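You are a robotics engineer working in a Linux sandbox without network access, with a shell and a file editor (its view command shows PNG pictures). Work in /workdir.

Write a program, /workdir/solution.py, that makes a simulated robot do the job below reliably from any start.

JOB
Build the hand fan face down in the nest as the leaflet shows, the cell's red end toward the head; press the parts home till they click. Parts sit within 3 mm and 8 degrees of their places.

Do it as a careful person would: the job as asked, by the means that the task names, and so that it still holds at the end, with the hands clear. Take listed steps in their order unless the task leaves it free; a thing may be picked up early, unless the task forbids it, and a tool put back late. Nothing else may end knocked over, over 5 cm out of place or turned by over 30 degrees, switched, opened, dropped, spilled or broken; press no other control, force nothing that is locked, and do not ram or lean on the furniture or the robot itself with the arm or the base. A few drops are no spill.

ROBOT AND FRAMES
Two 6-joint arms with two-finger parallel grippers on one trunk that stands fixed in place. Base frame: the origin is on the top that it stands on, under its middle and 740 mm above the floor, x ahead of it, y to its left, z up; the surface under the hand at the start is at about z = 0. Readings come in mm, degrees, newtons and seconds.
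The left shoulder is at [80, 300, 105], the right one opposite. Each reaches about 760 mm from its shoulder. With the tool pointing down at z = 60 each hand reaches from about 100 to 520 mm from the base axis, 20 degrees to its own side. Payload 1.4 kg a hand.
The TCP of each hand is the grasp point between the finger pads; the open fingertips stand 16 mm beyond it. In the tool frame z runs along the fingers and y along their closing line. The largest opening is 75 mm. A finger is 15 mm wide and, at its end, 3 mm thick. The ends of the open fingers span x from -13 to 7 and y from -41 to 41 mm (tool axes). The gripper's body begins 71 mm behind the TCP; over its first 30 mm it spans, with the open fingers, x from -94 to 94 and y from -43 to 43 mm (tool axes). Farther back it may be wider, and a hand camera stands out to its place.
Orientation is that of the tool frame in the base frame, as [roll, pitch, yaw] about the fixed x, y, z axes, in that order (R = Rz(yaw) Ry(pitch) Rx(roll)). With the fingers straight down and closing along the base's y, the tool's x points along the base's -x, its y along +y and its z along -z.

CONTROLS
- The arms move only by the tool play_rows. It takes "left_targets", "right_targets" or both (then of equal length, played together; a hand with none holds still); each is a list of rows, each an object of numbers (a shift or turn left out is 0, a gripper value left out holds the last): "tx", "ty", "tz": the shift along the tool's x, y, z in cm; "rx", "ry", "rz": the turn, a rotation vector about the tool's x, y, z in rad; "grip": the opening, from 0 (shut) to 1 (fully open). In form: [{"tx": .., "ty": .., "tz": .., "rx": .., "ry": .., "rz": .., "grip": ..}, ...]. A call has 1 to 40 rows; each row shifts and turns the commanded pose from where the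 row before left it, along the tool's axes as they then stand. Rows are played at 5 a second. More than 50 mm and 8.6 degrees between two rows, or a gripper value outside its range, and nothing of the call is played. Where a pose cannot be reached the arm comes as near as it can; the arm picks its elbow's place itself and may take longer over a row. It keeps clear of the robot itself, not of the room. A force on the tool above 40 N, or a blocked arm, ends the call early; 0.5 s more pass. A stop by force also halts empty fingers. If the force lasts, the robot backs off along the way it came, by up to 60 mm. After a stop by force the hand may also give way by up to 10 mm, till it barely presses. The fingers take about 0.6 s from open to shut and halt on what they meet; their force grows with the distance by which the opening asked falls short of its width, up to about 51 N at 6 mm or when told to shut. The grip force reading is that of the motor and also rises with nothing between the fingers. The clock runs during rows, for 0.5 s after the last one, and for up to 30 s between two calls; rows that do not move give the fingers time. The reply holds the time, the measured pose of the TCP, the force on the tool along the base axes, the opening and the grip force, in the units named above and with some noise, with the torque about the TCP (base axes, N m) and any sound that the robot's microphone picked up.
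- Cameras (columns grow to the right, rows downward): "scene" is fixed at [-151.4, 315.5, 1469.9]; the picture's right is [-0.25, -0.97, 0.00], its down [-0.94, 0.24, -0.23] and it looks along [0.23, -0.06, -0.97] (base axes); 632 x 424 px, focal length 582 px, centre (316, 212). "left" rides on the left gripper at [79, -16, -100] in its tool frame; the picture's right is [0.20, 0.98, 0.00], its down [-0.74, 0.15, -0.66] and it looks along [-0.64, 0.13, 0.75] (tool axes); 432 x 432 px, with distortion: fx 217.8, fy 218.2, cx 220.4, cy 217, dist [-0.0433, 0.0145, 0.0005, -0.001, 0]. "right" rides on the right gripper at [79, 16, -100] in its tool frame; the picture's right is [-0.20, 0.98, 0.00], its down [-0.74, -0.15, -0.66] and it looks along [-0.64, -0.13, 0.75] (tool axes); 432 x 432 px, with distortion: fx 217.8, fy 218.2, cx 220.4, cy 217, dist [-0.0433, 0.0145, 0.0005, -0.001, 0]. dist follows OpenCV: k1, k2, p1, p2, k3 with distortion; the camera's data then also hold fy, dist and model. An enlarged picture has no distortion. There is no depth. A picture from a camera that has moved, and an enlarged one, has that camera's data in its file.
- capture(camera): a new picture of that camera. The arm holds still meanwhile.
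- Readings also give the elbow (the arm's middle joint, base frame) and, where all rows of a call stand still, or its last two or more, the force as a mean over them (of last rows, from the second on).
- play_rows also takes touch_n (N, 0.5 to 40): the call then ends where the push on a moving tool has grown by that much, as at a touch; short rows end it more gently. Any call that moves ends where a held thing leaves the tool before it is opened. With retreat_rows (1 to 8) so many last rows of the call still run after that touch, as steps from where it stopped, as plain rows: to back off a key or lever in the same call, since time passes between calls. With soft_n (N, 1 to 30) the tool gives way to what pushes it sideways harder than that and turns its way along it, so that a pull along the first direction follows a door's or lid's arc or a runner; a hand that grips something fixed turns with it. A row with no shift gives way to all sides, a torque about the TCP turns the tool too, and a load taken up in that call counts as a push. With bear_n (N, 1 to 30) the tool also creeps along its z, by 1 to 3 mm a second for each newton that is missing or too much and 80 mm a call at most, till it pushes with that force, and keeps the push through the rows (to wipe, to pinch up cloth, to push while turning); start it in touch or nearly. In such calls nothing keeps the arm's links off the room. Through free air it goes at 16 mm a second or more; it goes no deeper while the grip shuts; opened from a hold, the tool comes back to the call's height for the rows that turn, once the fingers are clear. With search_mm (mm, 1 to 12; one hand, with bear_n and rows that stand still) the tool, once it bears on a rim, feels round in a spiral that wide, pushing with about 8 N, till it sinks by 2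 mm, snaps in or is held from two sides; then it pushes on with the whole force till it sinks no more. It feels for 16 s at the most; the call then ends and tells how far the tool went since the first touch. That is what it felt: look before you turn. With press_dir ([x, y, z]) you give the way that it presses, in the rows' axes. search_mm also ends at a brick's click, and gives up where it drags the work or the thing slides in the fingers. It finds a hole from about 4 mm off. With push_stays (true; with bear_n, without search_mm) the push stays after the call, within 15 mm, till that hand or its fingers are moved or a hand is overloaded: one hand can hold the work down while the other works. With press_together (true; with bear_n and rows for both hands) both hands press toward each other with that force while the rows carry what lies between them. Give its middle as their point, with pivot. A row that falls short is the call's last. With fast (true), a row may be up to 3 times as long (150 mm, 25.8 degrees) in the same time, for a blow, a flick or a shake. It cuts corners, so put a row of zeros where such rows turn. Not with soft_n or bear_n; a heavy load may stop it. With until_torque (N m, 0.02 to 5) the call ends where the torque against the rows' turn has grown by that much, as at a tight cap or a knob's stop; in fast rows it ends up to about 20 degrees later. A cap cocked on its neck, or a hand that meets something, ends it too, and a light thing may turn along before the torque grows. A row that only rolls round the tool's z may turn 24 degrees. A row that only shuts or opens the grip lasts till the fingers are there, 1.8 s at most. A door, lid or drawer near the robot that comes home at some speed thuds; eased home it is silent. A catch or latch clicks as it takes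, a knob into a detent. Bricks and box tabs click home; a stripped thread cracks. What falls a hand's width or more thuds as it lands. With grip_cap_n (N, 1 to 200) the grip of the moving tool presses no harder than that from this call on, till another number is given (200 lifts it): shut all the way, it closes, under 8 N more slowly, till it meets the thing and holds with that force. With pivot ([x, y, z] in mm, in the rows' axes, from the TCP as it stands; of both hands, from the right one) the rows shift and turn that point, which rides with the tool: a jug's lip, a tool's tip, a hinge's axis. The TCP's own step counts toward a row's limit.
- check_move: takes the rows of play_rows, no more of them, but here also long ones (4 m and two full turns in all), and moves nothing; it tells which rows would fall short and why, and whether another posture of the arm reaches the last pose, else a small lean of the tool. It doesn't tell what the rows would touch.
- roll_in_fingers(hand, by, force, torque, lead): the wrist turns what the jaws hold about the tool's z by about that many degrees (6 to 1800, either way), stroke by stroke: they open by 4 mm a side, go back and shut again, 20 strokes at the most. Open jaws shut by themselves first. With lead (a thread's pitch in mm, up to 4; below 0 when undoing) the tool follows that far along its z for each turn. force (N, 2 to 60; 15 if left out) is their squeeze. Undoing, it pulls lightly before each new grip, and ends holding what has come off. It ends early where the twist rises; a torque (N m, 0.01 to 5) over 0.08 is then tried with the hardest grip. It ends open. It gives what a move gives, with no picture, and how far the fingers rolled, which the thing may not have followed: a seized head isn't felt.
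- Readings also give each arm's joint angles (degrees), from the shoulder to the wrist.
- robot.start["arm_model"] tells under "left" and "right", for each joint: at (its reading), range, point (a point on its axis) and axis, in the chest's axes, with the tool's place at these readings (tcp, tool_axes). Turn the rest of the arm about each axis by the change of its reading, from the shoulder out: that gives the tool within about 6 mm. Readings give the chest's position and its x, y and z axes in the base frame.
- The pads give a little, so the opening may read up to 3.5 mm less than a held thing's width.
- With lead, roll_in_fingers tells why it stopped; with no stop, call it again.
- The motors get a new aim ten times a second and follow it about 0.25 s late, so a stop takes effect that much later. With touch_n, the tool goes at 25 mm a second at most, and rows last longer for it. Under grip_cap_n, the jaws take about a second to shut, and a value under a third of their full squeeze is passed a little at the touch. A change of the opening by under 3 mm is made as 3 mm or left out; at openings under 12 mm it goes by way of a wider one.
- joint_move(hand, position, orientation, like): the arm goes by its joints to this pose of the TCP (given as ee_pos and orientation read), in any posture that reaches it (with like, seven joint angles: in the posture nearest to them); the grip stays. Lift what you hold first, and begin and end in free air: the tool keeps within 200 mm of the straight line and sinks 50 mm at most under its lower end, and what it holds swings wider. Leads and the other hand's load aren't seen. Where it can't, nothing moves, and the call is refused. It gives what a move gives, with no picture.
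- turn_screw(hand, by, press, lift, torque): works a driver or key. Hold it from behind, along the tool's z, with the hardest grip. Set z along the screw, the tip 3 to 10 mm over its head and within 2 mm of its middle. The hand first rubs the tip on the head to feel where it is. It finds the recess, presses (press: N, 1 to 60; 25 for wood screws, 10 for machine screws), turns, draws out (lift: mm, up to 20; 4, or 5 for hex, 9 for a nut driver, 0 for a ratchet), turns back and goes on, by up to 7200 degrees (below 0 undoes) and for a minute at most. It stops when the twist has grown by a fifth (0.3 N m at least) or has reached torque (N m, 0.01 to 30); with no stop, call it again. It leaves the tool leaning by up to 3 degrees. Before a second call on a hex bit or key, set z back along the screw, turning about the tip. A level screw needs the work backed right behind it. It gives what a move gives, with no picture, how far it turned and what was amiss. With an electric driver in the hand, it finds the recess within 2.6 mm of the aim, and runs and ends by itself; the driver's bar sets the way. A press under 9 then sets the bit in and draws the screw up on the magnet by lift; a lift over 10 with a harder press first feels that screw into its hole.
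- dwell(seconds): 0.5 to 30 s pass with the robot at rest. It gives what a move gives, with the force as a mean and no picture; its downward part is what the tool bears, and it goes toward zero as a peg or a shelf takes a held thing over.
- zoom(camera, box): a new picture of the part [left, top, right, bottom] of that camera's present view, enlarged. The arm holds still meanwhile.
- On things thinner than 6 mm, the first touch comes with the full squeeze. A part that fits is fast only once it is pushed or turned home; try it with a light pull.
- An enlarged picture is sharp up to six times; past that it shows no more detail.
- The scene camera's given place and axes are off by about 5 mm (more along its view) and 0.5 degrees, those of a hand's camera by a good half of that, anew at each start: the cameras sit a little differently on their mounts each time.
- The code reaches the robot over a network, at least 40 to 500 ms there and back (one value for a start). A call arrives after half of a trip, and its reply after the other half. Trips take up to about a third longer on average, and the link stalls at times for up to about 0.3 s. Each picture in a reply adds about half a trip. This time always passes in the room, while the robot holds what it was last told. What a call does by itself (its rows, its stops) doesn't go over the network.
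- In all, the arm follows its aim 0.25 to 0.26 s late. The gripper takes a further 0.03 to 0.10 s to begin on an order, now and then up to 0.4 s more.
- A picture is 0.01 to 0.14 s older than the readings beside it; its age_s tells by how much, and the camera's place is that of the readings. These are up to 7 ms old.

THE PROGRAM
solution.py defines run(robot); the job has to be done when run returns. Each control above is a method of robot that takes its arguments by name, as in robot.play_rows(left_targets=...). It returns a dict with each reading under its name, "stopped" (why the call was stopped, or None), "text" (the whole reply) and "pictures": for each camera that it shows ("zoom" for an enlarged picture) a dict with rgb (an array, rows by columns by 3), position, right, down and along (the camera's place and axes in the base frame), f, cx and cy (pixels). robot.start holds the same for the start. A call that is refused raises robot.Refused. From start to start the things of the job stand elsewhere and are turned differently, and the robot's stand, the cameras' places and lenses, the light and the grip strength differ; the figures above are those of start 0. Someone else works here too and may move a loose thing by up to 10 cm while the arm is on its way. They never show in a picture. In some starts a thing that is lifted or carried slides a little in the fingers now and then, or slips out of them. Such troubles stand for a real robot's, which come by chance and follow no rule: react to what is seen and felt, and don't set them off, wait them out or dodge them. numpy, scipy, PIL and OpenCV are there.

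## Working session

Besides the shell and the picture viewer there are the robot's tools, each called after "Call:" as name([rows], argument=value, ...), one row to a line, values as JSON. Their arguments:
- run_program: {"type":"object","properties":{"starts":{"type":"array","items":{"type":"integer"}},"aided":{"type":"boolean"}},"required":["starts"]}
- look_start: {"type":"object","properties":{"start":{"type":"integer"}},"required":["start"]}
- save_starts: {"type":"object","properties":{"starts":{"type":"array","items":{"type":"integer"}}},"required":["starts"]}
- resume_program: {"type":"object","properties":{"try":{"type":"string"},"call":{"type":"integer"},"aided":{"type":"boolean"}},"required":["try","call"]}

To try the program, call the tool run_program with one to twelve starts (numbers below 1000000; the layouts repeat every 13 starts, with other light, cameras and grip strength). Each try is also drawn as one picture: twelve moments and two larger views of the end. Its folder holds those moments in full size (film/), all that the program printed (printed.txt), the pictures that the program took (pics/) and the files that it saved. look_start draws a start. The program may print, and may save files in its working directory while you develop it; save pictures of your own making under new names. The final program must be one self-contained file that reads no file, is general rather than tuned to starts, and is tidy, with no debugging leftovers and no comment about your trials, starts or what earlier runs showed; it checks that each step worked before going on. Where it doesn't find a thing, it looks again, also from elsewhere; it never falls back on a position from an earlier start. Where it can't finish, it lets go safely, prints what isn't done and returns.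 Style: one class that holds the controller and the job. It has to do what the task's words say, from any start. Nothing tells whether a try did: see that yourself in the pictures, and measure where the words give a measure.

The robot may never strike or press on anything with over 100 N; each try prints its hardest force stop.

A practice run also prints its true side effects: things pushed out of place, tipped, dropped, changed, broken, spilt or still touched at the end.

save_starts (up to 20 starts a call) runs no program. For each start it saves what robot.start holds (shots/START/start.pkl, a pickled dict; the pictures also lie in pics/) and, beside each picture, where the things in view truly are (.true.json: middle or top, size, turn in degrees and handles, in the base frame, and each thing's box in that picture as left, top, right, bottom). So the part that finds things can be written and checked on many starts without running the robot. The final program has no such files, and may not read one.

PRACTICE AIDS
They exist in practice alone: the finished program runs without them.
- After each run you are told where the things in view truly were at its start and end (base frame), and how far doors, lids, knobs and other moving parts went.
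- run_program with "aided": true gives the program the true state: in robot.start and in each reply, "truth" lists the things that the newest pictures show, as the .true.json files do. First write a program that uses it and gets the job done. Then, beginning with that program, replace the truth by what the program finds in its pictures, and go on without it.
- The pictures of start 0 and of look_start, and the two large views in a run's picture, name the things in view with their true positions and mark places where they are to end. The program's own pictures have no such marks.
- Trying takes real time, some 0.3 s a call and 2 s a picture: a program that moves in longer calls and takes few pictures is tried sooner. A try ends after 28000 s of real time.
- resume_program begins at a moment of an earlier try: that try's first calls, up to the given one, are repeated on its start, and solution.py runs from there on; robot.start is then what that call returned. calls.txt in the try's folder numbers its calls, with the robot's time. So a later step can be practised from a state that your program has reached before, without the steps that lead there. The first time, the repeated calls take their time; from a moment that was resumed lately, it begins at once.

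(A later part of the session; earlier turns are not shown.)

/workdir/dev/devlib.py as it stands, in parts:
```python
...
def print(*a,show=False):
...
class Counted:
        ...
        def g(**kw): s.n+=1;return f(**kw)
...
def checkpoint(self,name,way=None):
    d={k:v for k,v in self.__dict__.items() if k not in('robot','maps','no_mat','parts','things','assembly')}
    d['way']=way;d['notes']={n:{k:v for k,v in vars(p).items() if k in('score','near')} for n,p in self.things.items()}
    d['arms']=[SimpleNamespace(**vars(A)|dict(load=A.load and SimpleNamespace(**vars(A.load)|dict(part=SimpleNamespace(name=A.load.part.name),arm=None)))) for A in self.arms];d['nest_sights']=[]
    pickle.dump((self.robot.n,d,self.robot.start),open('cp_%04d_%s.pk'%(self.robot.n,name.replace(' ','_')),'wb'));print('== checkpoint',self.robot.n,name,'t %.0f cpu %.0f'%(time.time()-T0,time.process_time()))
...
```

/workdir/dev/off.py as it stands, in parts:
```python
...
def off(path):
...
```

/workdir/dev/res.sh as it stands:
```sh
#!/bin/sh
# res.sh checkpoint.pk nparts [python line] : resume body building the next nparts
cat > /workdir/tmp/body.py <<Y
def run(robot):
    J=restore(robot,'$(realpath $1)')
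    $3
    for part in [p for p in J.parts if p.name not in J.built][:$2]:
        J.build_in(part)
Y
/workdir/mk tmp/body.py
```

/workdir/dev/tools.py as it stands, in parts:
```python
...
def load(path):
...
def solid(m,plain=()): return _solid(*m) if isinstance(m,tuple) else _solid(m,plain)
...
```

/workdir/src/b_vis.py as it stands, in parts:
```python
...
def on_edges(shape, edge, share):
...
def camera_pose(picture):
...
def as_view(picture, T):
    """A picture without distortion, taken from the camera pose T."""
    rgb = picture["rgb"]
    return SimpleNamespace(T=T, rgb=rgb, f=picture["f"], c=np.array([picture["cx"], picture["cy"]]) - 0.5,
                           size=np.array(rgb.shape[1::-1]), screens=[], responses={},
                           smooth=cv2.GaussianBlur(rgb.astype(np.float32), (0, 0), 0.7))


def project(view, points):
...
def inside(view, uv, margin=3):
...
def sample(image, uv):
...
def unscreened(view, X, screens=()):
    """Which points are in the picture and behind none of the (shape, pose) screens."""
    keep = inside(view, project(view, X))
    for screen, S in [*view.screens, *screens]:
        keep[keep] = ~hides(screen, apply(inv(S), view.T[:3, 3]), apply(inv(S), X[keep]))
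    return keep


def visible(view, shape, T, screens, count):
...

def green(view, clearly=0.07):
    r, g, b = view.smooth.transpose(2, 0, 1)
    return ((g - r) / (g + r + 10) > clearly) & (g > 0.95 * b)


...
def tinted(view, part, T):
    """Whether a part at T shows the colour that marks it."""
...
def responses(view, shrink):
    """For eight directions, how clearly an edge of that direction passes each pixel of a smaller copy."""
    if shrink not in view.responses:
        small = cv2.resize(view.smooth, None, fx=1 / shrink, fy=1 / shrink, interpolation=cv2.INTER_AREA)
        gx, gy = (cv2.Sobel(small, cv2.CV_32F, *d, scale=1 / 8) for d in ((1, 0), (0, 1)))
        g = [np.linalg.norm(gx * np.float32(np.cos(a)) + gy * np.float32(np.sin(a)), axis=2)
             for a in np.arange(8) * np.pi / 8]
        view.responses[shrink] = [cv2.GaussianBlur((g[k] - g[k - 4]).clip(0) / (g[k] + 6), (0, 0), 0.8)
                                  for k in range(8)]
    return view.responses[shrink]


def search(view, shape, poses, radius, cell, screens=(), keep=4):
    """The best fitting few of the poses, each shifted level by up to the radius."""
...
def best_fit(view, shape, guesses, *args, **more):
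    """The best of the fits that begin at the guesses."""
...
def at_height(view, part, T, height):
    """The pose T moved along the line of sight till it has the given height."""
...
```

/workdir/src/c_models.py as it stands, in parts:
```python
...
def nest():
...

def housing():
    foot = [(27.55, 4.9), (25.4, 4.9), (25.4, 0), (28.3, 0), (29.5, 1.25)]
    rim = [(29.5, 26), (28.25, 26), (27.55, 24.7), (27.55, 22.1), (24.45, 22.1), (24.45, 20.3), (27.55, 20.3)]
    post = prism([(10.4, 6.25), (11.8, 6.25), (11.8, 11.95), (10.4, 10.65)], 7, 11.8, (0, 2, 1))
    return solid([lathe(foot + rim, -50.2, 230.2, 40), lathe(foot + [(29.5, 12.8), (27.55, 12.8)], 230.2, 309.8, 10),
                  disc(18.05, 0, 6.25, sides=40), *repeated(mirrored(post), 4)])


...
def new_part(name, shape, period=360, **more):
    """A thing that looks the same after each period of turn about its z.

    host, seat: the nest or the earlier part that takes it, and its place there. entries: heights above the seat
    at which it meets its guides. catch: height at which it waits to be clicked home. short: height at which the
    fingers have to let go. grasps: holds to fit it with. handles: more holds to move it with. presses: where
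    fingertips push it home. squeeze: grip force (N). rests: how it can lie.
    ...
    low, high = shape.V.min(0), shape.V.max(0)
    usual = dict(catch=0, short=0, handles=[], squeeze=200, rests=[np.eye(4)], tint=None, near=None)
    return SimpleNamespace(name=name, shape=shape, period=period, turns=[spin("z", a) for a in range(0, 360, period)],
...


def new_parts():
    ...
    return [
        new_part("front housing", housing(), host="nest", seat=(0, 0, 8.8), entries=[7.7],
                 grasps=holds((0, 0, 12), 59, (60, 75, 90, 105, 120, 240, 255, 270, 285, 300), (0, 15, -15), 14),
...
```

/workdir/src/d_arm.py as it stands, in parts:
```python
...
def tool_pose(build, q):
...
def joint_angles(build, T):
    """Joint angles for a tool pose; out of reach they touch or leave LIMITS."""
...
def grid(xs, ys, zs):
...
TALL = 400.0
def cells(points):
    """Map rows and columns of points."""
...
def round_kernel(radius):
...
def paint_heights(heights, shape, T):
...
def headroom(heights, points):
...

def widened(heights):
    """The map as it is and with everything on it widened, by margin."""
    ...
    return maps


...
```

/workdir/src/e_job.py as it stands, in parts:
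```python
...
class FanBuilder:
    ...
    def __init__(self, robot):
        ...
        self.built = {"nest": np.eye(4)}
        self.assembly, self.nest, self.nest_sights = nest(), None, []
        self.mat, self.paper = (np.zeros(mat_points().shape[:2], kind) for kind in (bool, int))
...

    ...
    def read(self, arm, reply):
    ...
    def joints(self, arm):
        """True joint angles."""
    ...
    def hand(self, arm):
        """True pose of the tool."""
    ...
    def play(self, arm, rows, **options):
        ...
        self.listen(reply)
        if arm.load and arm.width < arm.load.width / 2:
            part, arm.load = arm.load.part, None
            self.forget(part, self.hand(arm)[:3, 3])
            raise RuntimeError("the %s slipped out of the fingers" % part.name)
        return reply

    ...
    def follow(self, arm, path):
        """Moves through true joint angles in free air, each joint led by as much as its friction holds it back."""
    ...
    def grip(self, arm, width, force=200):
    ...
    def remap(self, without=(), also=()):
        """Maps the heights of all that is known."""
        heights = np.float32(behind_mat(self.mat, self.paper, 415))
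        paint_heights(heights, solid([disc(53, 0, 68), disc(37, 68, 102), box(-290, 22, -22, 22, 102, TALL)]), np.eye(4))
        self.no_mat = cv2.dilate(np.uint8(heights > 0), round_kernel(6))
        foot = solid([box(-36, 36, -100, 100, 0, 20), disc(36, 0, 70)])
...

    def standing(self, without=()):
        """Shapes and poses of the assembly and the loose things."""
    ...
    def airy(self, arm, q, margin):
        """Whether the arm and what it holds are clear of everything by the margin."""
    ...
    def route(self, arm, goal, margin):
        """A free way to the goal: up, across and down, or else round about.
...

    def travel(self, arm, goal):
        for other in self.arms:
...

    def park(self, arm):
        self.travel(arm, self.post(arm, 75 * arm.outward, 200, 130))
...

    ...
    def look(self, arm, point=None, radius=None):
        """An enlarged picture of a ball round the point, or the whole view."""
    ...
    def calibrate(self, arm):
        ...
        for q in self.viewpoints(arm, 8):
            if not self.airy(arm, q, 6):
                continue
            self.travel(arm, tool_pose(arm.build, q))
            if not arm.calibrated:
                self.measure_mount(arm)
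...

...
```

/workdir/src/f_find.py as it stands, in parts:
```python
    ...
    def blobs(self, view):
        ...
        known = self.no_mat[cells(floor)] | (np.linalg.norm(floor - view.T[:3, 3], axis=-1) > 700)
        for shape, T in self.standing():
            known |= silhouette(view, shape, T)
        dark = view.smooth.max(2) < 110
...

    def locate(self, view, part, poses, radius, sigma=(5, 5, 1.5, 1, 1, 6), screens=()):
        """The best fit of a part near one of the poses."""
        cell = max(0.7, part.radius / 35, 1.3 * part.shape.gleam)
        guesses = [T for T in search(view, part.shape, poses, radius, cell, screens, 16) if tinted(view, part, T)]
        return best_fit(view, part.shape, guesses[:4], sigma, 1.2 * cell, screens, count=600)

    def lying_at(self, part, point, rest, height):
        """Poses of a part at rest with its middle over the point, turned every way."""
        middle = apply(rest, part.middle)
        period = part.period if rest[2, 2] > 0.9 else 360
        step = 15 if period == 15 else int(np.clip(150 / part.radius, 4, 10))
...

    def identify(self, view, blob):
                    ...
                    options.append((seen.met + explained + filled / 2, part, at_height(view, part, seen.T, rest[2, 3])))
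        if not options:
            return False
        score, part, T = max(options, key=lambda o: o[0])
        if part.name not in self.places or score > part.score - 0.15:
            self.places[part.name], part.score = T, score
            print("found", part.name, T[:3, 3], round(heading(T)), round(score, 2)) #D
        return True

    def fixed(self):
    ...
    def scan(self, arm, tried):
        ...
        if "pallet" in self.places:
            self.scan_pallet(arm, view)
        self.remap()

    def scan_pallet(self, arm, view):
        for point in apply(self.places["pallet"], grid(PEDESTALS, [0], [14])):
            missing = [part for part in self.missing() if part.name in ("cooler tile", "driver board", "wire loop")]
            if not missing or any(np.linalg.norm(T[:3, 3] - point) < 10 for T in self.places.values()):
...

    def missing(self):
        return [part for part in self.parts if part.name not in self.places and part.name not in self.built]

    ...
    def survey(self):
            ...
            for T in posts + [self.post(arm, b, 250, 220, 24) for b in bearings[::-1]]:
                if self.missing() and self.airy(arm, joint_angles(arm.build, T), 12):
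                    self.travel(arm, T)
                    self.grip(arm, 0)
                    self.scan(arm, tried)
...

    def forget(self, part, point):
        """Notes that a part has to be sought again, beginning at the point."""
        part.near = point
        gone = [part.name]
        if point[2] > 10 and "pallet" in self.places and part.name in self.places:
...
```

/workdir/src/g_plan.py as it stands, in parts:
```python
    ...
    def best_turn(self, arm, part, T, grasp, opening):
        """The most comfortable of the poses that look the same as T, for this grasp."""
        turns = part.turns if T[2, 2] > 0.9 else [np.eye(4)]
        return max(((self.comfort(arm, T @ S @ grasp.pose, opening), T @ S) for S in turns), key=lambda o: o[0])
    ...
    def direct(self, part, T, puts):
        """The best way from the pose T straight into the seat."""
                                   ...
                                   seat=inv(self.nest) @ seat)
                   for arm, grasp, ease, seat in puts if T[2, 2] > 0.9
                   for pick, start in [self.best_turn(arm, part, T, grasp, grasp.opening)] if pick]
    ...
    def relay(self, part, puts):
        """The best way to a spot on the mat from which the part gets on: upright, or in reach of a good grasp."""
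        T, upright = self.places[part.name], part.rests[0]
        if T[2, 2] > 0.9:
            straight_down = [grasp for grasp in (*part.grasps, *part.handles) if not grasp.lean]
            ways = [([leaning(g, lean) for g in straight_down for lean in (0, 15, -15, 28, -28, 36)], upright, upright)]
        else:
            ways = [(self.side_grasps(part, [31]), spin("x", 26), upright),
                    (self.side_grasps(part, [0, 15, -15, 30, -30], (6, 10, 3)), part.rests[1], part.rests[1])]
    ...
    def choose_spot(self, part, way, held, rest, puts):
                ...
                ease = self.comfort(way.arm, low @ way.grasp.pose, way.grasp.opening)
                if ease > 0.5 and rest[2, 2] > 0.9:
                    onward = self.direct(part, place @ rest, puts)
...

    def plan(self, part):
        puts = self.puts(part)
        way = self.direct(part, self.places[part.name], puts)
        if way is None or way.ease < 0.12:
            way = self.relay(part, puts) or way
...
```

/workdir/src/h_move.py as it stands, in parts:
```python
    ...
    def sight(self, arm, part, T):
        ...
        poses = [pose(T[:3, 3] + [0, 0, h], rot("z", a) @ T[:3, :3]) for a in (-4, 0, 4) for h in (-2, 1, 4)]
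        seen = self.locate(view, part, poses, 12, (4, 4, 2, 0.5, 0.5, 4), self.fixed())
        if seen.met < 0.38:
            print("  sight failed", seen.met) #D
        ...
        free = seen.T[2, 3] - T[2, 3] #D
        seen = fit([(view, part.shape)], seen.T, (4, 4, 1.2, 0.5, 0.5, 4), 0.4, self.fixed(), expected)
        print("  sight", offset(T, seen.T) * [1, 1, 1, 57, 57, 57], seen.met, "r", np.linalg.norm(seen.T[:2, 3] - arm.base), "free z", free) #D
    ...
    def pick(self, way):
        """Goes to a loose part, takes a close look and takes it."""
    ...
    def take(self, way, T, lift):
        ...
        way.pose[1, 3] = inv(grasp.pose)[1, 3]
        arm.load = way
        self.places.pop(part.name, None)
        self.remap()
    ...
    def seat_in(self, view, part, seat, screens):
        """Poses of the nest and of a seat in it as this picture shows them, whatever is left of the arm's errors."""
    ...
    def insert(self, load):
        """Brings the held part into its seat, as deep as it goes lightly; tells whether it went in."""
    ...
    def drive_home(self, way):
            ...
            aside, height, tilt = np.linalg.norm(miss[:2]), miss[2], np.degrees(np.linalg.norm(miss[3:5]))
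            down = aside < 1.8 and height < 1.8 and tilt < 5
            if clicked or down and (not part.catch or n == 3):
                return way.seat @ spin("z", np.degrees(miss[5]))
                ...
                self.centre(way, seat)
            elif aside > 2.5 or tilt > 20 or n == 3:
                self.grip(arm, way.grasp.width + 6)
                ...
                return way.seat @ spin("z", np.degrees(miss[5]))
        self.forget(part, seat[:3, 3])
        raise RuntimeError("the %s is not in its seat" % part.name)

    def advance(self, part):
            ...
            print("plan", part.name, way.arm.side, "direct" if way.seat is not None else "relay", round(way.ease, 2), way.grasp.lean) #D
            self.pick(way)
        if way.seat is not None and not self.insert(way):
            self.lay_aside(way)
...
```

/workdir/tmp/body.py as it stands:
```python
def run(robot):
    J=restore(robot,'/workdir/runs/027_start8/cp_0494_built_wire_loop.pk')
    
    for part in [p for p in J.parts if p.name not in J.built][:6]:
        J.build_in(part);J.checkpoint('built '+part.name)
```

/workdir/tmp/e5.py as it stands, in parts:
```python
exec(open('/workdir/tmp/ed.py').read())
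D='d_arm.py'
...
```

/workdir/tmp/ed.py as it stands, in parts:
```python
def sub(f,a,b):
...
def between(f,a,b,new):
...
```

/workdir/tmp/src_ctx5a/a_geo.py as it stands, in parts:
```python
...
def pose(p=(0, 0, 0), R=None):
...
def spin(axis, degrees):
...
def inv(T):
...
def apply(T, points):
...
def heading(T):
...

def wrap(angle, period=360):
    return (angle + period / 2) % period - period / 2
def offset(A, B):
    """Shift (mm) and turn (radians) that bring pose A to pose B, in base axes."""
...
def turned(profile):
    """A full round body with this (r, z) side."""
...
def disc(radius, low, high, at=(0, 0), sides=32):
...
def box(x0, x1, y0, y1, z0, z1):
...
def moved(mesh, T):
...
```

```bash
cd /workdir && for s in 14 15 16 17 18 20; do echo "== $s"; grep -v "settle" runs/033_start$s/log.txt | sed -n '/surveyed/,$p' | grep -v "^ *File\|^    \|^Trace\|^$\|checkpoint\|pickle" | cut -c1-150; done
```

```text
== 14
plan front housing right direct 0.87 0
  sight [-0.63  4.18  0.54  0.24  0.31  0.21] 0.55 r 445.61 free z 0.42
  grip 57.7 59 off [-0.09 -0.13 -0.34] [ 0.32  1.16 -0.42]
  in hand [-1.06  0.   -0.05 -0.13 -0.21  0.21] 0.46 315.83 0.46 319.15 
  in hand [-0.01  0.01  0.   -0.01 -0.01  0.03] 0.44 288.44 0.44 291.33 
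  nest [ 0.64 -0.27  0.08 -0.02 -0.07 -0.09] 0.68
  start [-0.27  0.89 10.19] dipped [ 0.25 -0.51  4.49]
  slid [0.73 0.1  0.5 ]
  lowered [0.57 0.21 0.08] [ 1.1 -0.5  3.7]
  nest [ 0.86 -0.22  0.01  0.03 -0.12 -0.11] 0.68
  visual gap [-0.3  -0.74  0.02] encoder [-0.04 -0.76 -0.01] yaw -0.0 0.44
  nest [ 0.66 -0.25  0.62  0.02 -0.22 -0.05] 0.66
  placed [ 0.63 -0.04 -0.27  0.12  0.33 -0.02] 0.53 379.83 0.53 386.26 
plan cooler tile right direct 0.97 0
  sight [1.32 2.35 0.05 0.31 0.06 0.14] 0.81 r 381.71 free z 0.55
  grip 18.8 20 off [ 0.42  0.02 -0.35] [ 0.31  0.22 -0.15]
  in hand [-1.55 -0.04 -0.14  0.51 -1.07 -0.32] 0.79 36.26 0.79 36.29 
== 15
plan front housing left relay 0.83 15
  sight [ 1.25  1.83  0.14  0.31 -0.3  -0.04] 0.55 r 304.29 free z 0.1
  grip 57.8 59 off [-0.12 -0.26 -0.26] [-0.22 -0.06 -0.26]
  in hand [-0.76  0.04 -0.3   0.02 -0.16 -0.06] 0.48 260.24 0.49 242.87 
  in hand [ 0.01  0.02 -0.01 -0.01 -0.07  0.03] 0.49 249.97 0.51 260.66 
plan front housing left direct 0.87 0
  sight [ 0.84 -1.48  0.15  0.18 -0.29 -0.09] 0.53 r 288.96 free z 0.19
  grip 57.8 59 off [-0.4  -0.16 -0.09] [-0.79  0.27 -0.09]
  in hand [-0.5   0.36 -0.27 -0.61 -0.13 -0.26] 0.47 336.52 0.46 329.13 
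  in hand [-0.02  0.01 -0.02 -0.04 -0.08 -0.01] 0.47 341.62 0.47 333.53 
  nest [-0.13  0.04  0.63 -0.02 -0.04 -0.02] 0.67
  start [ 0.47  0.02 10.19] dipped [ 0.21 -0.44  7.28]
  slid [-0.4  -0.15  0.83]
  lowered [ 0.16 -0.21  0.65] [ 1.2 -1.5  4.2]
  nest [-0.26 -0.47  0.88 -0.06 -0.12  0.  ] 0.65
  visual gap [-0.34  0.47  0.3 ] encoder [-0.43 -0.07  0.55] yaw 0.0 0.46
  nest [ 0.28  0.29  1.03  0.02 -0.17 -0.17] 0.63
  placed [-0.33 -0.2   0.11  0.4  -0.09  0.28] 0.51 357.69 0.52 362.83 
plan cooler tile left direct 0.94 0
  sight [-0.03  0.56 -0.54  0.45 -0.13  0.27] 0.77 r 196.18 free z -0.52
  grip 18.8 20 off [-0.42 -0.42  0.03] [-0.32 -0.52  0.03]
  in hand [ 0.22  0.24 -0.02  0.74 -0.33 -0.82] 0.74 34.42 0.76 35.74 
== 16
plan front housing right direct 0.65 0
  sight [-0.73 -0.36  2.   -0.09 -0.06 -0.12] 0.53 r 496.8 free z 2.17
  grip 57.5 59 off [ 0.09  0.64 -0.07] [-0.    0.74  0.03]
  in hand [ 1.62 -0.    0.43  0.35  0.23 -0.24] 0.44 289.9 0.46 327.27 
  in hand [-0.02 -0.    0.    0.04  0.05 -0.05] 0.47 338.45 0.47 346.93 
  nest [ 1.91 -0.57  0.21 -0.   -0.03 -0.05] 0.71
  start [-0.41  0.86  9.71] dipped [-0.4  -0.16  6.17]
  slid [-0.43  0.27  2.12]
  slid [-0.18 -0.28  0.45]
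  lowered [0.29 0.02 0.36] [0.8 1.1 4.9]
  nest [ 2.02  0.31  0.14 -0.02 -0.13 -0.04] 0.69
  visual gap [ 0.44 -0.87  0.34] encoder [0.56 0.01 0.38] yaw -0.1 0.45
  nest [ 0.99  0.5   0.46 -0.01 -0.2  -0.03] 0.71
  placed [ 0.68  0.28  0.36 -0.08  0.23  0.01] 0.55 413.53 0.55 403.23 
plan cooler tile right direct 0.96 0
  sight [ 0.49  2.08 -0.78  0.39  0.46  0.38] 0.86 r 340.47 free z -1.18
  grip 18.9 20 off [ 0.22 -0.49  0.12] [ 0.12 -0.99 -0.36]
  in hand [-1.63 -0.07 -0.14  0.56 -1.01 -1.34] 0.79 35.72 0.82 37.31 
== 17
plan front housing left direct 0.27 15
  sight [ 1.58  1.91  1.24  0.03 -0.05  0.15] 0.54 r 352.71 free z 1.33
  grip 58.0 59 off [ 0.02  0.54 -0.57] [1.05 0.02 1.64]
  in hand [-0.86  0.15  0.03  0.07  0.11  0.05] 0.47 313.08 0.48 332.8 
  in hand [-0.01  0.01 -0.    0.03  0.1   0.01] 0.47 313.3 0.47 314.5 
  nest [ 1.46 -0.83  0.67  0.02 -0.06 -0.02] 0.63
  start [1.48 1.1  9.79] dipped [0.37 1.27 6.24]
  slid [ 0.03 -0.39  2.48]
  slid [ 0.2  -0.33  0.46]
  lowered [ 0.09 -0.32  0.27] [ 0.6 -0.5  4.7]
  nest [ 0.83 -0.88  0.14  0.01 -0.06 -0.06] 0.58
  visual gap [-0.05  0.46  0.08] encoder [-0.71  0.11 -0.2 ] yaw -0.1 0.46
  nest [ 0.46 -0.67  0.85 -0.   -0.21  0.07] 0.68
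  placed [-0.53  0.04 -0.14  0.15 -0.22 -0.17] 0.53 378.18 0.53 385.41 
plan cooler tile left direct 0.95 0
  sight [ 3.07  0.25 -0.56  0.56 -0.05  0.26] 0.81 r 232.84 free z -0.53
  grip 18.6 20 off [0.41 0.2  0.17] [-0.07 -0.1  -0.45]
  in hand [-1.08  0.15 -0.14 -0.34 -0.77 -0.25] 0.76 35.61 0.77 36.45 
== 18
plan front housing left direct 0.96 0
  sight [ 3.37 -0.75 -0.53 -0.17 -0.02  0.01] 0.5 r 314.56 free z -0.68
  grip 57.8 59 off [-0.24 -0.27 -0.1 ] [-0.14 -0.56 -0.19]
  in hand [-1.19  0.29 -0.22 -0.34 -0.13  0.02] 0.4 234.39 0.41 241.25 
  in hand [-0.03  0.02 -0.03 -0.07 -0.02 -0.  ] 0.42 258.18 0.42 257.9 
  nest [ 0.36  0.38  0.3  -0.02 -0.04 -0.07] 0.64
  start [ 0.37  1.11 10.24] dipped [ 0.17 -0.2   6.13]
  slid [-0.11  0.13  1.36]
  lowered [ 0.15 -0.06  0.35] [ 0.1 -0.7  5.9]
  nest [ 0.86  0.04  0.51  0.   -0.17 -0.06] 0.65
  visual gap [-0.57  0.19  0.08] encoder [ 0.02 -0.15  0.37] yaw -0.1 0.41
  nest [ 0.66  0.62  0.78 -0.02 -0.23  0.09] 0.63
  placed [-0.56  0.16  0.22 -0.07 -0.38  1.73] 0.45 282.49 0.47 294.0 
plan cooler tile left direct 0.93 0
  sight [0.82 2.39 0.24 0.26 0.39 0.36] 0.81 r 283.01 free z 0.46
  grip 18.7 20 off [-0.07 -0.63 -0.02] [ 0.03 -0.63 -0.02]
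  in hand [-0.2   0.07  0.05 -0.3  -1.18 -0.13] 0.7 30.84 0.73 32.55 
== 20
plan front housing left direct 0.85 0
  sight [ 2.72  0.86 -0.45  0.27 -0.28 -0.1 ] 0.51 r 359.24 free z -0.45
  grip 57.8 59 off [0.3  0.31 0.08] [ 0.6   0.61 -0.03]
  in hand [-1.26  0.03 -0.32  0.24 -0.13  0.15] 0.42 259.14 0.43 272.73 
  in hand [ 0.01 -0.01  0.    0.01 -0.07  0.01] 0.45 305.85 0.46 308.85 
  nest [ 0.61  1.08 -0.16 -0.01 -0.05 -0.05] 0.63
  start [0.01 1.26 9.77] dipped [-0.26  0.35  6.81]
  slid [-0.46  0.    1.43]
  lowered [-0.8  -0.    0.05] [-2.2 -0.9  2.9]
  nest [ 0.56  0.93 -0.3   0.09 -0.15  0.06] 0.66
  visual gap [0.16 0.9  0.  ] encoder [ 0.13  0.78 -0.18] yaw -0.1 0.44
  nest [ 0.4   0.52  0.64 -0.03 -0.21 -0.03] 0.65
  placed [-0.57  0.19  0.18 -0.09 -0.28  0.54] 0.49 320.68 0.49 326.3 
plan cooler tile left direct 0.95 0
  sight [0.57 1.37 0.   0.48 0.1  0.14] 0.83 r 190.45 free z 0.15
  grip 18.7 20 off [-0.06  0.32 -0.08] [-0.16  0.51 -0.08]
  in hand [-0.58  0.09 -0.02 -0.14 -1.05 -0.06] 0.69 30.56 0.71 32.13 
```

```bash
cd /workdir && grep -v "settle" runs/033_start19/log.txt | grep -B6 -A3 "^found front" | cut -c1-150 | tail -32; for s in 13 14 15 16 17 18 19 20; do echo $s $(grep -c "doubt" runs/033_start$s/log.txt) $(grep "surveyed\|ready" runs/033_start$s/log.txt); done
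```

```text
  pedestal [('cooler tile', 0.86)]
  blob [194.41 502.09   8.  ] 22.0
    rotor 0.69 1.00 0.97 z0.2
found rotor [194.01 499.1    0.  ] 4 2.17
  blob [ 47.7  454.54   8.  ] 43.5
    front housing 0.60 1.00 0.98 z-0.6
found front housing [ 54.86 450.81   0.  ] 27 2.09
  blob [ 79.52 389.88   8.  ] 21.4
  blob [407.02  19.69   8.  ] 78.2
    back shell 0.65 1.00 0.89 z-0.1
--
doubt [-15.4  -63.45   8.  ] 15.83
doubt [-15.94 130.41   8.  ] 100.36
doubt [-10.02  27.99   8.  ] 70.26
  blob [395.11 172.37   8.  ] 36.0
    front housing 0.46 1.00 1.00 z0.3
    grille 0.48 0.54 1.00 z-0.1
found front housing [347.6  172.43   0.  ] -32 1.96
plan front housing left relay 0.38 15
  sight failed 0.28
TROUBLE the front housing is no longer where it was
--
doubt [18.1  56.78  8.  ] 23.8
  blob [396.53 185.91   8.  ] 32.3
doubt [ 7.56 69.67  8.  ] 43.04
  blob [ 14.56 -57.36   8.  ] 65.5
  blob [401.12 168.5    8.  ] 36.4
    front housing 0.50 1.00 1.00 z0.1
found front housing [348.32 170.21   0.  ] -153 2.0
plan front housing left relay 0.44 0
  sight failed 0.3
TROUBLE the front housing is no longer where it was
13 1 == checkpoint 51 ready t 121 cpu 15
14 0 == checkpoint 51 ready t 127 cpu 15 == checkpoint 111 surveyed t 245 cpu 34
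15 0 == checkpoint 51 ready t 131 cpu 15 == checkpoint 105 surveyed t 248 cpu 33
16 0 == checkpoint 51 ready t 114 cpu 16 == checkpoint 111 surveyed t 221 cpu 34
17 0 == checkpoint 51 ready t 120 cpu 15 == checkpoint 106 surveyed t 218 cpu 31
18 0 == checkpoint 51 ready t 116 cpu 14 == checkpoint 109 surveyed t 217 cpu 32
19 75 == checkpoint 51 ready t 131 cpu 15 == checkpoint 106 surveyed t 244 cpu 32
20 1 == checkpoint 51 ready t 114 cpu 15 == checkpoint 111 surveyed t 216 cpu 31
```

```bash
cd /workdir && cat > tmp/mast.py <<'EOF'
exec(open('/workdir/dev/off.py').read())
sh=solid([disc(53,0,68),disc(37,68,102),moved(disc(24,0,520),pose([0,0,90])@spin('y',-27))])
out=[]
for s in (3,2,5,7,9,11):
    st=pickle.load(open(f'shots/{s}/start.pkl','rb'));p=st['pictures']['scene'];v=as_view(p,camera_pose(p))
    e,sr=visible(v,sh,np.eye(4),(),500);uv=project(v,on_edges(sh,e,sr)[0])
    im=v.rgb[...,::-1].copy()
    for q in uv: cv2.circle(im,tuple(np.int32(q)),0,(0,255,255),-1)
    out.append(im)
cv2.imwrite('tmp/m.png',cv2.resize(np.vstack([np.hstack(out[:3]),np.hstack(out[3:])]),None,fx=.8,fy=.8))
EOF
python3 tmp/mast.py
```

```text
(no output)
```

View /workdir/tmp/m.png

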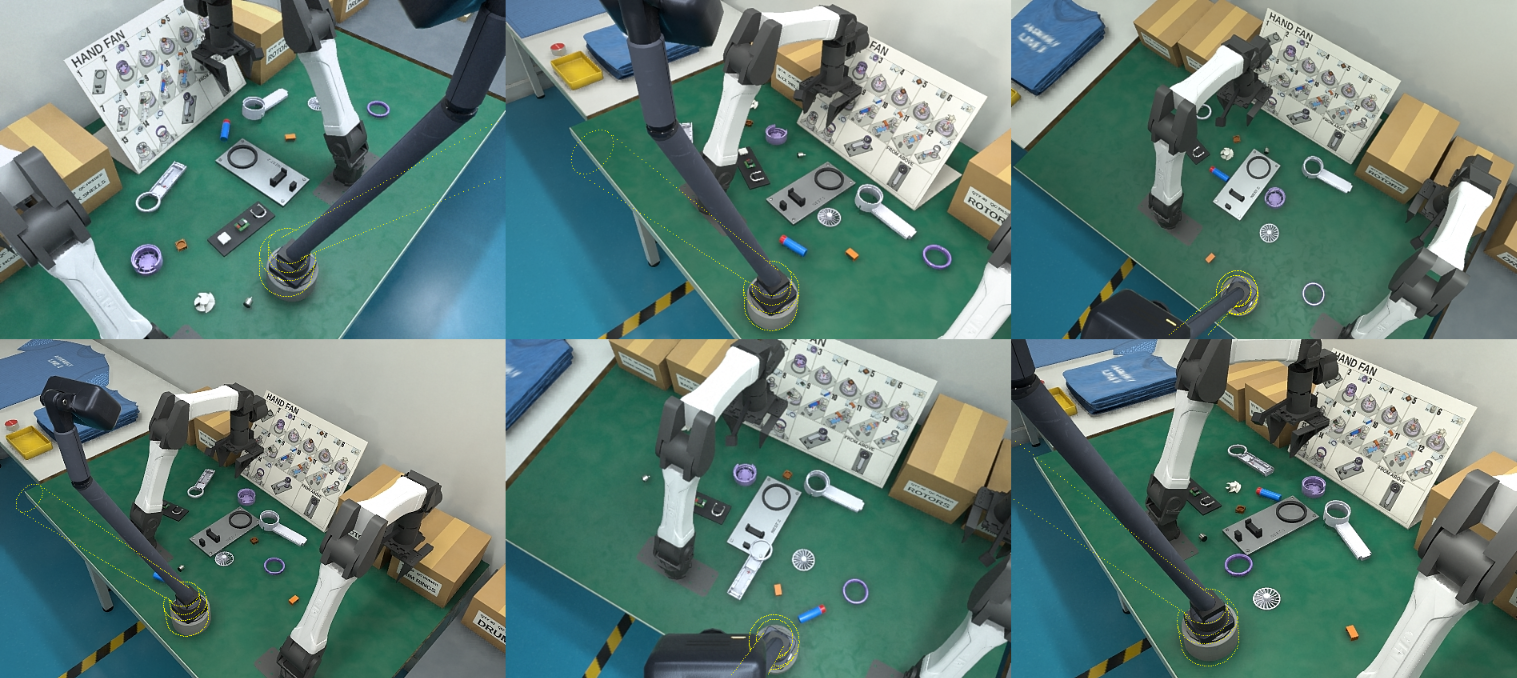

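```bash
cd /workdir && cat > tmp/e6.py <<'EOF'
exec(open('/workdir/tmp/ed.py').read())
B,C,D,E,F,G,H='b_vis.py c_models.py d_arm.py e_job.py f_find.py g_plan.py h_move.py'.split()
sub(C,'''def housing():''','''def mast():
    pole = moved(disc(23, 0, 700), pose([0, 0, 90]) @ spin("y", -17))
    return solid([disc(53, 0, 68), disc(37, 68, 102), pole])


def housing():''')
sub(C,'tint=None, near=None)','tint=None, near=None, fell=None)')
sub(E,'''        paint_heights(heights, solid([disc(53, 0, 68), disc(37, 68, 102), box(-290, 22, -22, 22, 102, TALL)]), np.eye(4))
''','''        paint_heights(heights, self.mast, np.eye(4))
''')
sub(E,'''self.assembly, self.nest, self.nest_sights = nest(), None, []''','''self.mast, self.assembly, self.nest, self.nest_sights = mast(), nest(), None, []''')
sub(F,'''        for shape, T in self.standing():
            known |=''','''        for shape, T in [(self.mast, np.eye(4)), *self.standing()]:
            known |=''')
sub(E,'''        if arm.load and arm.width < arm.load.width / 2:
            part, arm.load = arm.load.part, None
            self.forget(part, self.hand(arm)[:3, 3])
''','''        if arm.load and (arm.width < arm.load.width / 2 or "left the tool" in reply["text"]):
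            part, T = arm.load.part, self.hand(arm) @ arm.load.pose
            arm.load, arm.lead = None, np.zeros(6)
            self.forget(part, apply(T, part.middle), T)
''')
between(E,'    def travel','    def park','''    def reach(self, arm, goal):
        """Takes the tool to the goal if there is a free way, and tells whether there was."""
        for other in self.arms:
            if other is not arm and not other.parked:
                self.park(other)
        path = self.route(arm, goal, 12) or self.route(arm, goal, 3) or self.route(arm, goal, 0)
        if path is None:
            print("NO WAY", arm.side, goal.round(4).tolist()) #D
            self.checkpoint("noway") #D
            return False
        path = [q for q, before in zip(path, [self.joints(arm)] + path) if np.abs(q - before).max() > 1e-3]
        arm.parked = False
        if path and not self.follow(arm, path):
            raise RuntimeError("the %s arm was stopped on its way" % arm.side)
        return True

    def travel(self, arm, goal):
        if not self.reach(arm, goal):
            raise RuntimeError("no free way for the %s arm" % arm.side)

''')
sub(E,'''            if not self.airy(arm, q, 6):
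                continue
            self.travel(arm, tool_pose(arm.build, q))
''','''            if not (self.airy(arm, q, 6) and self.reach(arm, tool_pose(arm.build, q))):
                continue
''')
sub(F,'''        if not options:
            return None
        _, arm, T = max(options, key=lambda o: o[0])
        self.grip(arm, 0)
        self.travel(arm, T)
        return arm
''','''        for _, arm, T in sorted(options, key=lambda o: -o[0])[:3]:
            if self.reach(arm, T):
                self.grip(arm, 0)
                return arm
        return None
''')
sub(F,'''                if self.missing() and self.airy(arm, joint_angles(arm.build, T), 12):
                    self.travel(arm, T)
''','''                if self.missing() and self.airy(arm, joint_angles(arm.build, T), 12) and self.reach(arm, T):
''')
sub(F,'''    def forget(self, part, point):
        """Notes that a part has to be sought again, beginning at the point."""
        part.near = point
''','''    def forget(self, part, point, fell=None):
        """Notes that a part has to be sought again, beginning at the point; it may have fallen from a pose."""
        part.near, part.fell = point, part.fell if fell is None else fell
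''')
sub(F,'''            self.scan_pallet(arm, view)
        self.remap()
''','''            self.scan_pallet(arm, view)
        self.remap()
        for part in self.missing():
            if part.fell is not None and unscreened(view, part.near + grid([-30, 30], [-30, 30], [-15])).all():
                self.scan_heap(arm, part)
''')
sub(F,'''    def missing(self):''','''    def scan_heap(self, arm, part):
        """Seeks a fallen part below where it fell: it may lie askew and on top of other things."""
        under = self.maps[0][cells(part.near + grid(range(-30, 31, 6), range(-30, 31, 6), [0]))]
        levels = np.unique(np.round(np.percentile(under[under < 80], (10, 50, 90)) / 8)) * 8
        view = self.look(arm, [*part.near[:2], levels.mean() + part.middle[2]], part.radius + 45)
        self.keep(view, "heap " + part.name, near=part.near) #D
        nest_pose, _ = self.seat_in(view, part, np.eye(4), ())
        view = ignoring(view, [(self.assembly, nest_pose), *self.standing(without=("nest",))])
        lean, fell = min(20, 500 / part.radius), heading(part.fell)
        tilts = [spin("z", a) @ spin("x", lean) @ spin("z", -a) for a in range(0, 360, 60)]
        poses = [pose(apply(T, part.middle)) @ tilt @ pose(-apply(T, part.middle)) @ T
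                 for rest in part.rests for level in levels for T in self.lying_at(part, part.near, rest, level)
                 if part.radius < 30 or abs(wrap(heading(T) - fell, part.period)) < 25 for tilt in [np.eye(4), *tilts]]
        seen = self.locate(view, part, poses, 40, (5, 5, 5, 8, 8, 6), tries=12)
        print("  heap", len(poses), seen.met, seen.T is not None and seen.T[:3].round(2).tolist()) #D
        if seen.met > 0.42:
            T = landed(view, part, seen.T, self.maps[0])
            print("  landed", T[:3, 3]) #D
            if abs(T[2, 3] - seen.T[2, 3]) < 7:
                self.places[part.name], part.score = T, 1.5
                self.remap()

    def missing(self):''')
sub(F,'''screens=()):
        """The best fit of a part near one of the poses."""''','''screens=(), tries=4):
        """The best fit of a part near one of the poses."""''')
sub(F,'''search(view, part.shape, poses, radius, cell, screens, 16) if tinted(view, part, T)]
        return best_fit(view, part.shape, guesses[:4], sigma''','''search(view, part.shape, poses, radius, cell, screens, 4 * tries) if tinted(view, part, T)]
        return best_fit(view, part.shape, guesses[:tries], sigma''')
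sub(B,'screens=[], responses={},','screens=[], responses={}, ignored=np.zeros(rgb.shape[:2], np.float32),\n                          ')
sub(B,'''    keep = inside(view, project(view, X))
''','''    uv = project(view, X).clip(-9, 9999)
    keep = inside(view, uv) & (sample(view.ignored, uv[None])[0] < 0.5 if len(X) else True)
''')
sub(B,'''        view.responses[shrink] = [cv2.GaussianBlur((g[k] - g[k - 4]).clip(0) / (g[k] + 6), (0, 0), 0.8)
''','''        heed = 1 - 0.7 * cv2.resize(view.ignored, small.shape[1::-1], interpolation=cv2.INTER_AREA)
        view.responses[shrink] = [cv2.GaussianBlur(heed * (g[k] - g[k - 4]).clip(0) / (g[k] + 6), (0, 0), 0.8)
''')
sub(B,'''def green(view''','''def ignoring(view, things):
    """The view with the edges of these (shape, pose) pairs left out of all fits."""
    ignored = np.zeros_like(view.ignored)
    for shape, T in things:
        X = apply(T, on_edges(shape, *visible(view, shape, T, (), 5000))[0])
        for u, v in np.rint(project(view, X)).astype(int):
            cv2.circle(ignored, (u, v), 2, 1, -1)
    return SimpleNamespace(**{**vars(view), "ignored": ignored, "responses": {}})


def green(view''')
sub(D,'''def widened(''','''def landed(view, part, T, heights):
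    """The pose T moved along the line of sight till the part lies on what is under it."""
    below = cv2.erode(heights.clip(0), round_kernel(1))
    poses = [at_height(view, part, T, T[2, 3] + lift) for lift in np.arange(-8, 8.1, 0.25)]
    return min(poses, key=lambda P: abs(headroom(below, apply(P, part.shape.V))))


def widened(''')
sub(G,'''    def plan(self, part):
        puts = self.puts(part)
        way = self.direct(part, self.places[part.name], puts)
''','''    def fallen_in(self, part, T, puts):
        """The way for a part that already lies about in its seat, if it does."""
        for arm, grasp, ease, seat in sorted(puts, key=lambda put: -put[2]):
            for S in part.turns:
                miss = offset(seat, T @ S)
                if np.linalg.norm(miss[:2]) < 4 and miss[2] < 8 and abs(np.degrees(miss[5])) < 9:
                    del self.places[part.name]
                    return SimpleNamespace(ease=1, part=part, arm=arm, grasp=grasp, start=None,
                                           seat=inv(self.nest) @ seat)
        return None

    def plan(self, part):
        puts, T = self.puts(part), self.places[part.name]
        way = self.fallen_in(part, T, puts) or self.direct(part, T, puts)
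''')
sub(G,'''        turns = part.turns if T[2, 2] > 0.9 else''','''        turns = part.turns if upright(T) else''')
sub(G,'in puts if T[2, 2] > 0.9','in puts if upright(T)')
sub(G,'''        T, upright = self.places[part.name], part.rests[0]
        if T[2, 2] > 0.9:''','''        T, standing = self.places[part.name], part.rests[0]
        if upright(T) or len(part.rests) == 1:''')
sub(G,''', upright, upright)]''',''', standing, standing)]''')
sub(G,'spin("x", 26), upright)','spin("x", 26), standing)')
sub(G,'if ease > 0.5 and rest[2, 2] > 0.9:','if ease > 0.5 and upright(rest):')
sub(F,'if rest[2, 2] > 0.9 else 360','if upright(rest) else 360')
sub('a_geo.py','''def wrap(''','''def upright(T):
    return T[2, 2] > 0.7


def wrap(''')
sub(H,'''            self.pick(way)
        if way.seat is not None and not self.insert(way):''','''            if way.start is not None:
                self.pick(way)
        if way.arm.load and way.seat is not None and not self.insert(way):''')
sub(H,'''        seen = self.locate(view, part, poses, 12, (4, 4, 2, 0.5, 0.5, 4), self.fixed())
''','''        tilt = 0.5 if part.fell is None else 3
        screens = self.fixed() * (part.fell is None)
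        seen = self.locate(view, part, poses, 12, (4, 4, 2, tilt, tilt, 4), screens)
''')
sub(H,'''(4, 4, 1.2, 0.5, 0.5, 4), 0.4, self.fixed(), expected)''','''(4, 4, 1.2, tilt, tilt, 4), 0.4, screens, expected)''')
sub(H,'''        arm.load = way
''','''        arm.load, part.fell = way, None
''')
sub(H,'''            down = aside < 1.8 and height < 1.8 and tilt < 5
            if clicked or down and''','''            turned_off = abs(np.degrees(miss[5])) > part.twist and part.period > 15
            down = aside < 1.8 and height < 1.8 and tilt < 5 and not turned_off
            if clicked or down and''')
sub(H,'elif aside > 2.5 or tilt > 20 or n == 3:','elif aside > 2.5 or tilt > 20 or turned_off or n == 3:')
sub(C,'usual = dict(catch=0, short=0,','usual = dict(catch=0, short=0, twist=7,')
sub(C,'seat=(0, 0, 8.8), entries=[7.7],','seat=(0, 0, 8.8), entries=[7.7], twist=1.2,')
sub(C,'''fingers have to let go. grasps''','''fingers have to let go. twist: how far it may sit turned. grasps''')
sub(H,'''        self.forget(part, seat[:3, 3])
''','''        self.forget(part, apply(seat, part.middle), seat)
''')
EOF
python3 tmp/e6.py && sed -i "s/if k in('score','near')/if k in('score','near','fell')/; s/'robot','maps','no_mat'/'robot','maps','no_mat','mast'/" dev/devlib.py && ./mk dev/full.py && python3 dev/fake.py tmp/start3/cp*.pk 0 | cut -c1-300
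```

```text
built
start3 0 cpu 10 housing:Dr detour12:4/2s | tile:Dr | sink:Dr | motor:Rl detour12:3/0s Rr detour12:3/1s Dr | rotor:Dr | frame:Dr | board:Dr | cell:Dr | clamp:Dr | loop:Dr | shell:Dr | grille:Dr | ring:Dr
```

```bash
cd /workdir && dev/res.sh runs/033_start19/cp_0106_surveyed.pk 3
```

```text
built
```

Call:
resume_program(try="033_start19", call=106)

```text
start 19: the program crashed; ended at 1573 s after 720 calls; force stops 0; side effects: hf housing is still touched; picture: runs/034_start19/film.png
truly, at the start (base frame, mm): front housing middle [52.0, 450.0, 13.0], turned 28.0 degrees; ceramic cooler tile middle [292.0, 411.0, 16.0], turned -106.0 degrees; round grille middle [96.0, 81.0, 6.0], turned -5.0 degrees; copper heat sink middle [397.0, 285.0, 5.0], turned 141.0 degrees; small motor middle [153.0, 247.0, 8.0], turned -16.0 degrees; small rotor middle [192.0, 500.0, 8.0], turned -48.0 degrees; bare frame middle [237.0, 26.0, 9.0], turned -159.0 degrees; driver board middle [278.0, 363.0, 19.0], turned -106.0 degrees; banded cell middle [114.0, 187.0, 9.0], turned -114.0 degrees; cell clamp middle [119.0, -80.0, 6.0], turned -72.0 degrees; wire loop middle [263.0, 315.0, 16.0], turned -106.0 degrees; open back shell middle [400.0, 26.0, 17.0], turned 9.0 degrees; trim ring middle [253.0, -127.0, 5.0], turned -68.0 degrees; parts pallet middle [278.0, 363.0, 8.0], turned -106.0 degrees; carton of trim rings middle [599.0, -345.0, 55.0], turned -88.0 degrees; hand fan leaflet middle [586.0, 170.0, 133.0], turned -86.0 degrees
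truly, at the end (base frame, mm): front housing middle [352.0, 213.0, 142.0], turned -57.0 degrees; ceramic cooler tile middle [292.0, 411.0, 16.0], turned -106.0 degrees; round grille middle [96.0, 81.0, 6.0], turned -5.0 degrees; copper heat sink middle [397.0, 285.0, 5.0], turned 141.0 degrees; small motor middle [153.0, 247.0, 8.0], turned -16.0 degrees; bare frame middle [237.0, 26.0, 9.0], turned -159.0 degrees; driver board middle [278.0, 363.0, 19.0], turned -106.0 degrees; banded cell middle [114.0, 187.0, 9.0], turned -114.0 degrees; cell clamp middle [119.0, -80.0, 6.0], turned -72.0 degrees; wire loop middle [263.0, 315.0, 16.0], turned -106.0 degrees; open back shell middle [400.0, 26.0, 17.0], turned 9.0 degrees; trim ring middle [253.0, -127.0, 5.0], turned -68.0 degrees; parts pallet middle [278.0, 363.0, 8.0], turned -106.0 degrees; hand fan leaflet middle [586.0, 170.0, 133.0], turned -86.0 degrees; carton of back shells middle [599.0, 505.0, 70.0], turned -91.0 degrees
Traceback (most recent call last):
  File "solution.py", line 1994, in run
    J.build_in(part)
    ~~~~~~~~~~^^^^^^
  File "solution.py", line 1901, in build_in
    raise RuntimeError(trouble)
RuntimeError: the front housing is not to be seen
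```

```bash
cd /workdir; grep -v "settle\|^doubt\|  blob\|^    " runs/034_start19/log.txt | cut -c1-190 | head -50
```

```text
plan front housing left direct 0.95 0
  sight [-0.8   0.57  0.07  0.15  0.29 -0.07] 0.53 r 151.4 free z 0.13
  grip 57.7 59 off [0.06 0.05 0.15] [ 0.05 -0.13 -0.26]
  in hand [-0.8   0.01 -0.36  0.3  -0.39  0.01] 0.44 283.49 0.46 325.38 
  #117 stopped in row 25 (left hand): the held thing left the tool; the commanded pose is now the measured one stopped in row 25 (left hand): the held thing left the tool; the commanded pose
TROUBLE the front housing slipped out of the fingers
== checkpoint 117 trouble t 195 cpu 2
  nest [-0.65  0.19  0.53 -0.09 -0.09  0.04] 0.75
  heap 168 0.12 [[-0.3, 0.94, -0.18, 333.63], [-0.95, -0.3, 0.04, 174.67], [-0.01, 0.18, 0.98, 17.65]]
  nest [-1.04  0.82  0.12 -0.05 -0.06  0.14] 0.62
  heap 168 0.21 [[0.01, 0.97, -0.25, 372.43], [-0.99, 0.03, 0.11, 210.99], [0.11, 0.25, 0.96, 10.31]]
  nest [-0.4   0.29 -0.09 -0.02 -0.1   0.12] 0.64
  heap 168 0.1 [[-0.3, 0.9, -0.32, 325.4], [-0.95, -0.27, 0.13, 176.22], [0.03, 0.34, 0.94, 11.3]]
  nest [ 0.36 -0.77 -0.06  0.02 -0.08  0.05] 0.75
  heap 168 0.08 [[-0.18, 0.95, 0.24, 320.95], [-0.98, -0.2, 0.09, 159.7], [0.13, -0.22, 0.97, 10.27]]
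  nest [-1.31  0.45 -0.01 -0.06 -0.09  0.07] 0.6
  heap 168 0.21 [[0.3, 0.93, 0.21, 360.73], [-0.93, 0.34, -0.14, 226.79], [-0.2, -0.15, 0.97, 17.03]]
  nest [ 0.95  0.47 -0.25 -0.03 -0.13 -0.09] 0.72
  heap 168 0.15 [[0.17, 0.98, 0.05, 338.17], [-0.95, 0.15, 0.26, 190.69], [0.24, -0.09, 0.97, 8.67]]
  nest [-0.89 -0.13 -0.25 -0.08  0.18 -0.05] 0.69
  heap 168 0.11 [[-0.32, 0.92, -0.22, 314.35], [-0.95, -0.3, 0.13, 180.38], [0.06, 0.25, 0.97, 16.72]]
  nest [-1.64 -0.   -0.26 -0.03 -0.05  0.03] 0.46
  heap 168 0.22 [[-0.03, 1.0, 0.01, 290.03], [-0.96, -0.03, -0.27, 204.13], [-0.27, -0.01, 0.96, 8.19]]
  nest [-1.18  0.13 -0.39  0.09 -0.01  0.11] 0.71
  heap 168 0.14 [[0.3, 0.93, 0.2, 319.92], [-0.93, 0.33, -0.16, 185.02], [-0.22, -0.14, 0.97, 8.8]]
  nest [ 0.33  1.48  0.    0.02 -0.17  0.07] 0.75
  heap 168 0.13 [[-0.11, 0.97, -0.21, 325.2], [-0.99, -0.09, 0.12, 182.94], [0.1, 0.22, 0.97, 20.15]]
  nest [ 0.11  1.    0.34 -0.03 -0.15  0.15] 0.73
  heap 168 0.14 [[-0.36, 0.9, -0.24, 323.48], [-0.92, -0.38, -0.06, 179.15], [-0.14, 0.2, 0.97, 19.22]]
  nest [-1.09  0.56  0.06 -0.02 -0.03  0.04] 0.61
  heap 168 0.29 [[-0.19, 0.98, -0.0, 340.59], [-0.94, -0.18, -0.28, 247.17], [-0.27, -0.05, 0.96, 8.47]]
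  nest [ 0.2  -1.19  0.05 -0.02  0.09  0.15] 0.71
  heap 168 0.13 [[-0.36, 0.9, 0.22, 316.42], [-0.9, -0.4, 0.16, 163.46], [0.24, -0.14, 0.96, 9.34]]
  nest [ 0.56  0.23  0.33 -0.06 -0.13  0.02] 0.76
  heap 168 0.14 [[-0.32, 0.89, -0.33, 335.49], [-0.95, -0.28, 0.14, 174.87], [0.03, 0.36, 0.93, 16.52]]
  nest [ 0.73 -0.8   0.15 -0.05 -0.16  0.01] 0.73
  heap 168 0.1 [[-0.0, 0.97, 0.26, 324.27], [-0.99, -0.04, 0.14, 156.1], [0.15, -0.25, 0.96, 17.04]]
  nest [ 1.63 -0.57 -0.39 -0.18 -0.21  0.16] 0.78
  heap 168 0.14 [[0.31, 0.95, 0.04, 329.24], [-0.92, 0.29, 0.27, 150.54], [0.24, -0.12, 0.96, 9.69]]
TROUBLE the front housing is not to be seen
== checkpoint 332 trouble t 826 cpu 51
  nest [-0.34  0.54  0.84 -0.11 -0.03  0.22] 0.7
  heap 168 0.16 [[0.25, 0.97, -0.03, 333.09], [-0.92, 0.24, 0.32, 177.97], [0.31, -0.05, 0.95, 18.02]]
  nest [ 0.76 -0.54  0.24  0.01 -0.16  0.07] 0.74
  heap 168 0.14 [[0.38, 0.91, -0.13, 330.46], [-0.86, 0.31, -0.4, 167.23], [-0.33, 0.26, 0.91, 20.17]]
  nest [-0.56  1.06  0.17 -0.08 -0.03  0.04] 0.47
  heap 168 0.21 [[-0.2, 0.98, 0.01, 358.45], [-0.94, -0.19, -0.26, 183.49], [-0.26, -0.07, 0.96, 16.58]]
  nest [ 0.99  0.18  0.63  0.01 -0.16  0.14] 0.75
  heap 168 0.13 [[0.26, 0.97, -0.01, 329.64], [-0.91, 0.24, -0.33, 167.17], [-0.31, 0.09, 0.94, 12.68]]
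  nest [ 0.84 -0.29  0.1   0.02 -0.1   0.01] 0.69
```

```bash
cd /workdir && ls runs/034_start19/my | head -8; python3 tmp/mont.py tmp/m.png 3 432 $(ls runs/034_start19/my/*.png | head -6); python3 - <<'EOF'
import json,glob
for f in sorted(glob.glob('/workdir/runs/034_start19/my/*.json'))[:6]: print(f[-30:],json.load(open(f)).get('w'))
EOF
sed -n 115,122p runs/034_start19/calls.txt
```

```text
0109_sight_front_housing.json
0109_sight_front_housing.png
0116_held_front_housing.json
0116_held_front_housing.png
0120_wide.json
0120_wide.png
0121_heap_front_housing.json
0121_heap_front_housing.png
/0109_sight_front_housing.json 72.8
y/0116_held_front_housing.json 57.7
/034_start19/my/0120_wide.json 1.4
y/0121_heap_front_housing.json 1.4
/034_start19/my/0124_wide.json 1.4
/034_start19/my/0127_wide.json 1.4
115 211.3 s play_rows
116 211.8 s zoom
117 218.8 s play_rows
118 222.6 s play_rows
119 223.8 s play_rows
120 224.3 s zoom
121 225.2 s zoom
122 228.2 s play_rows
```

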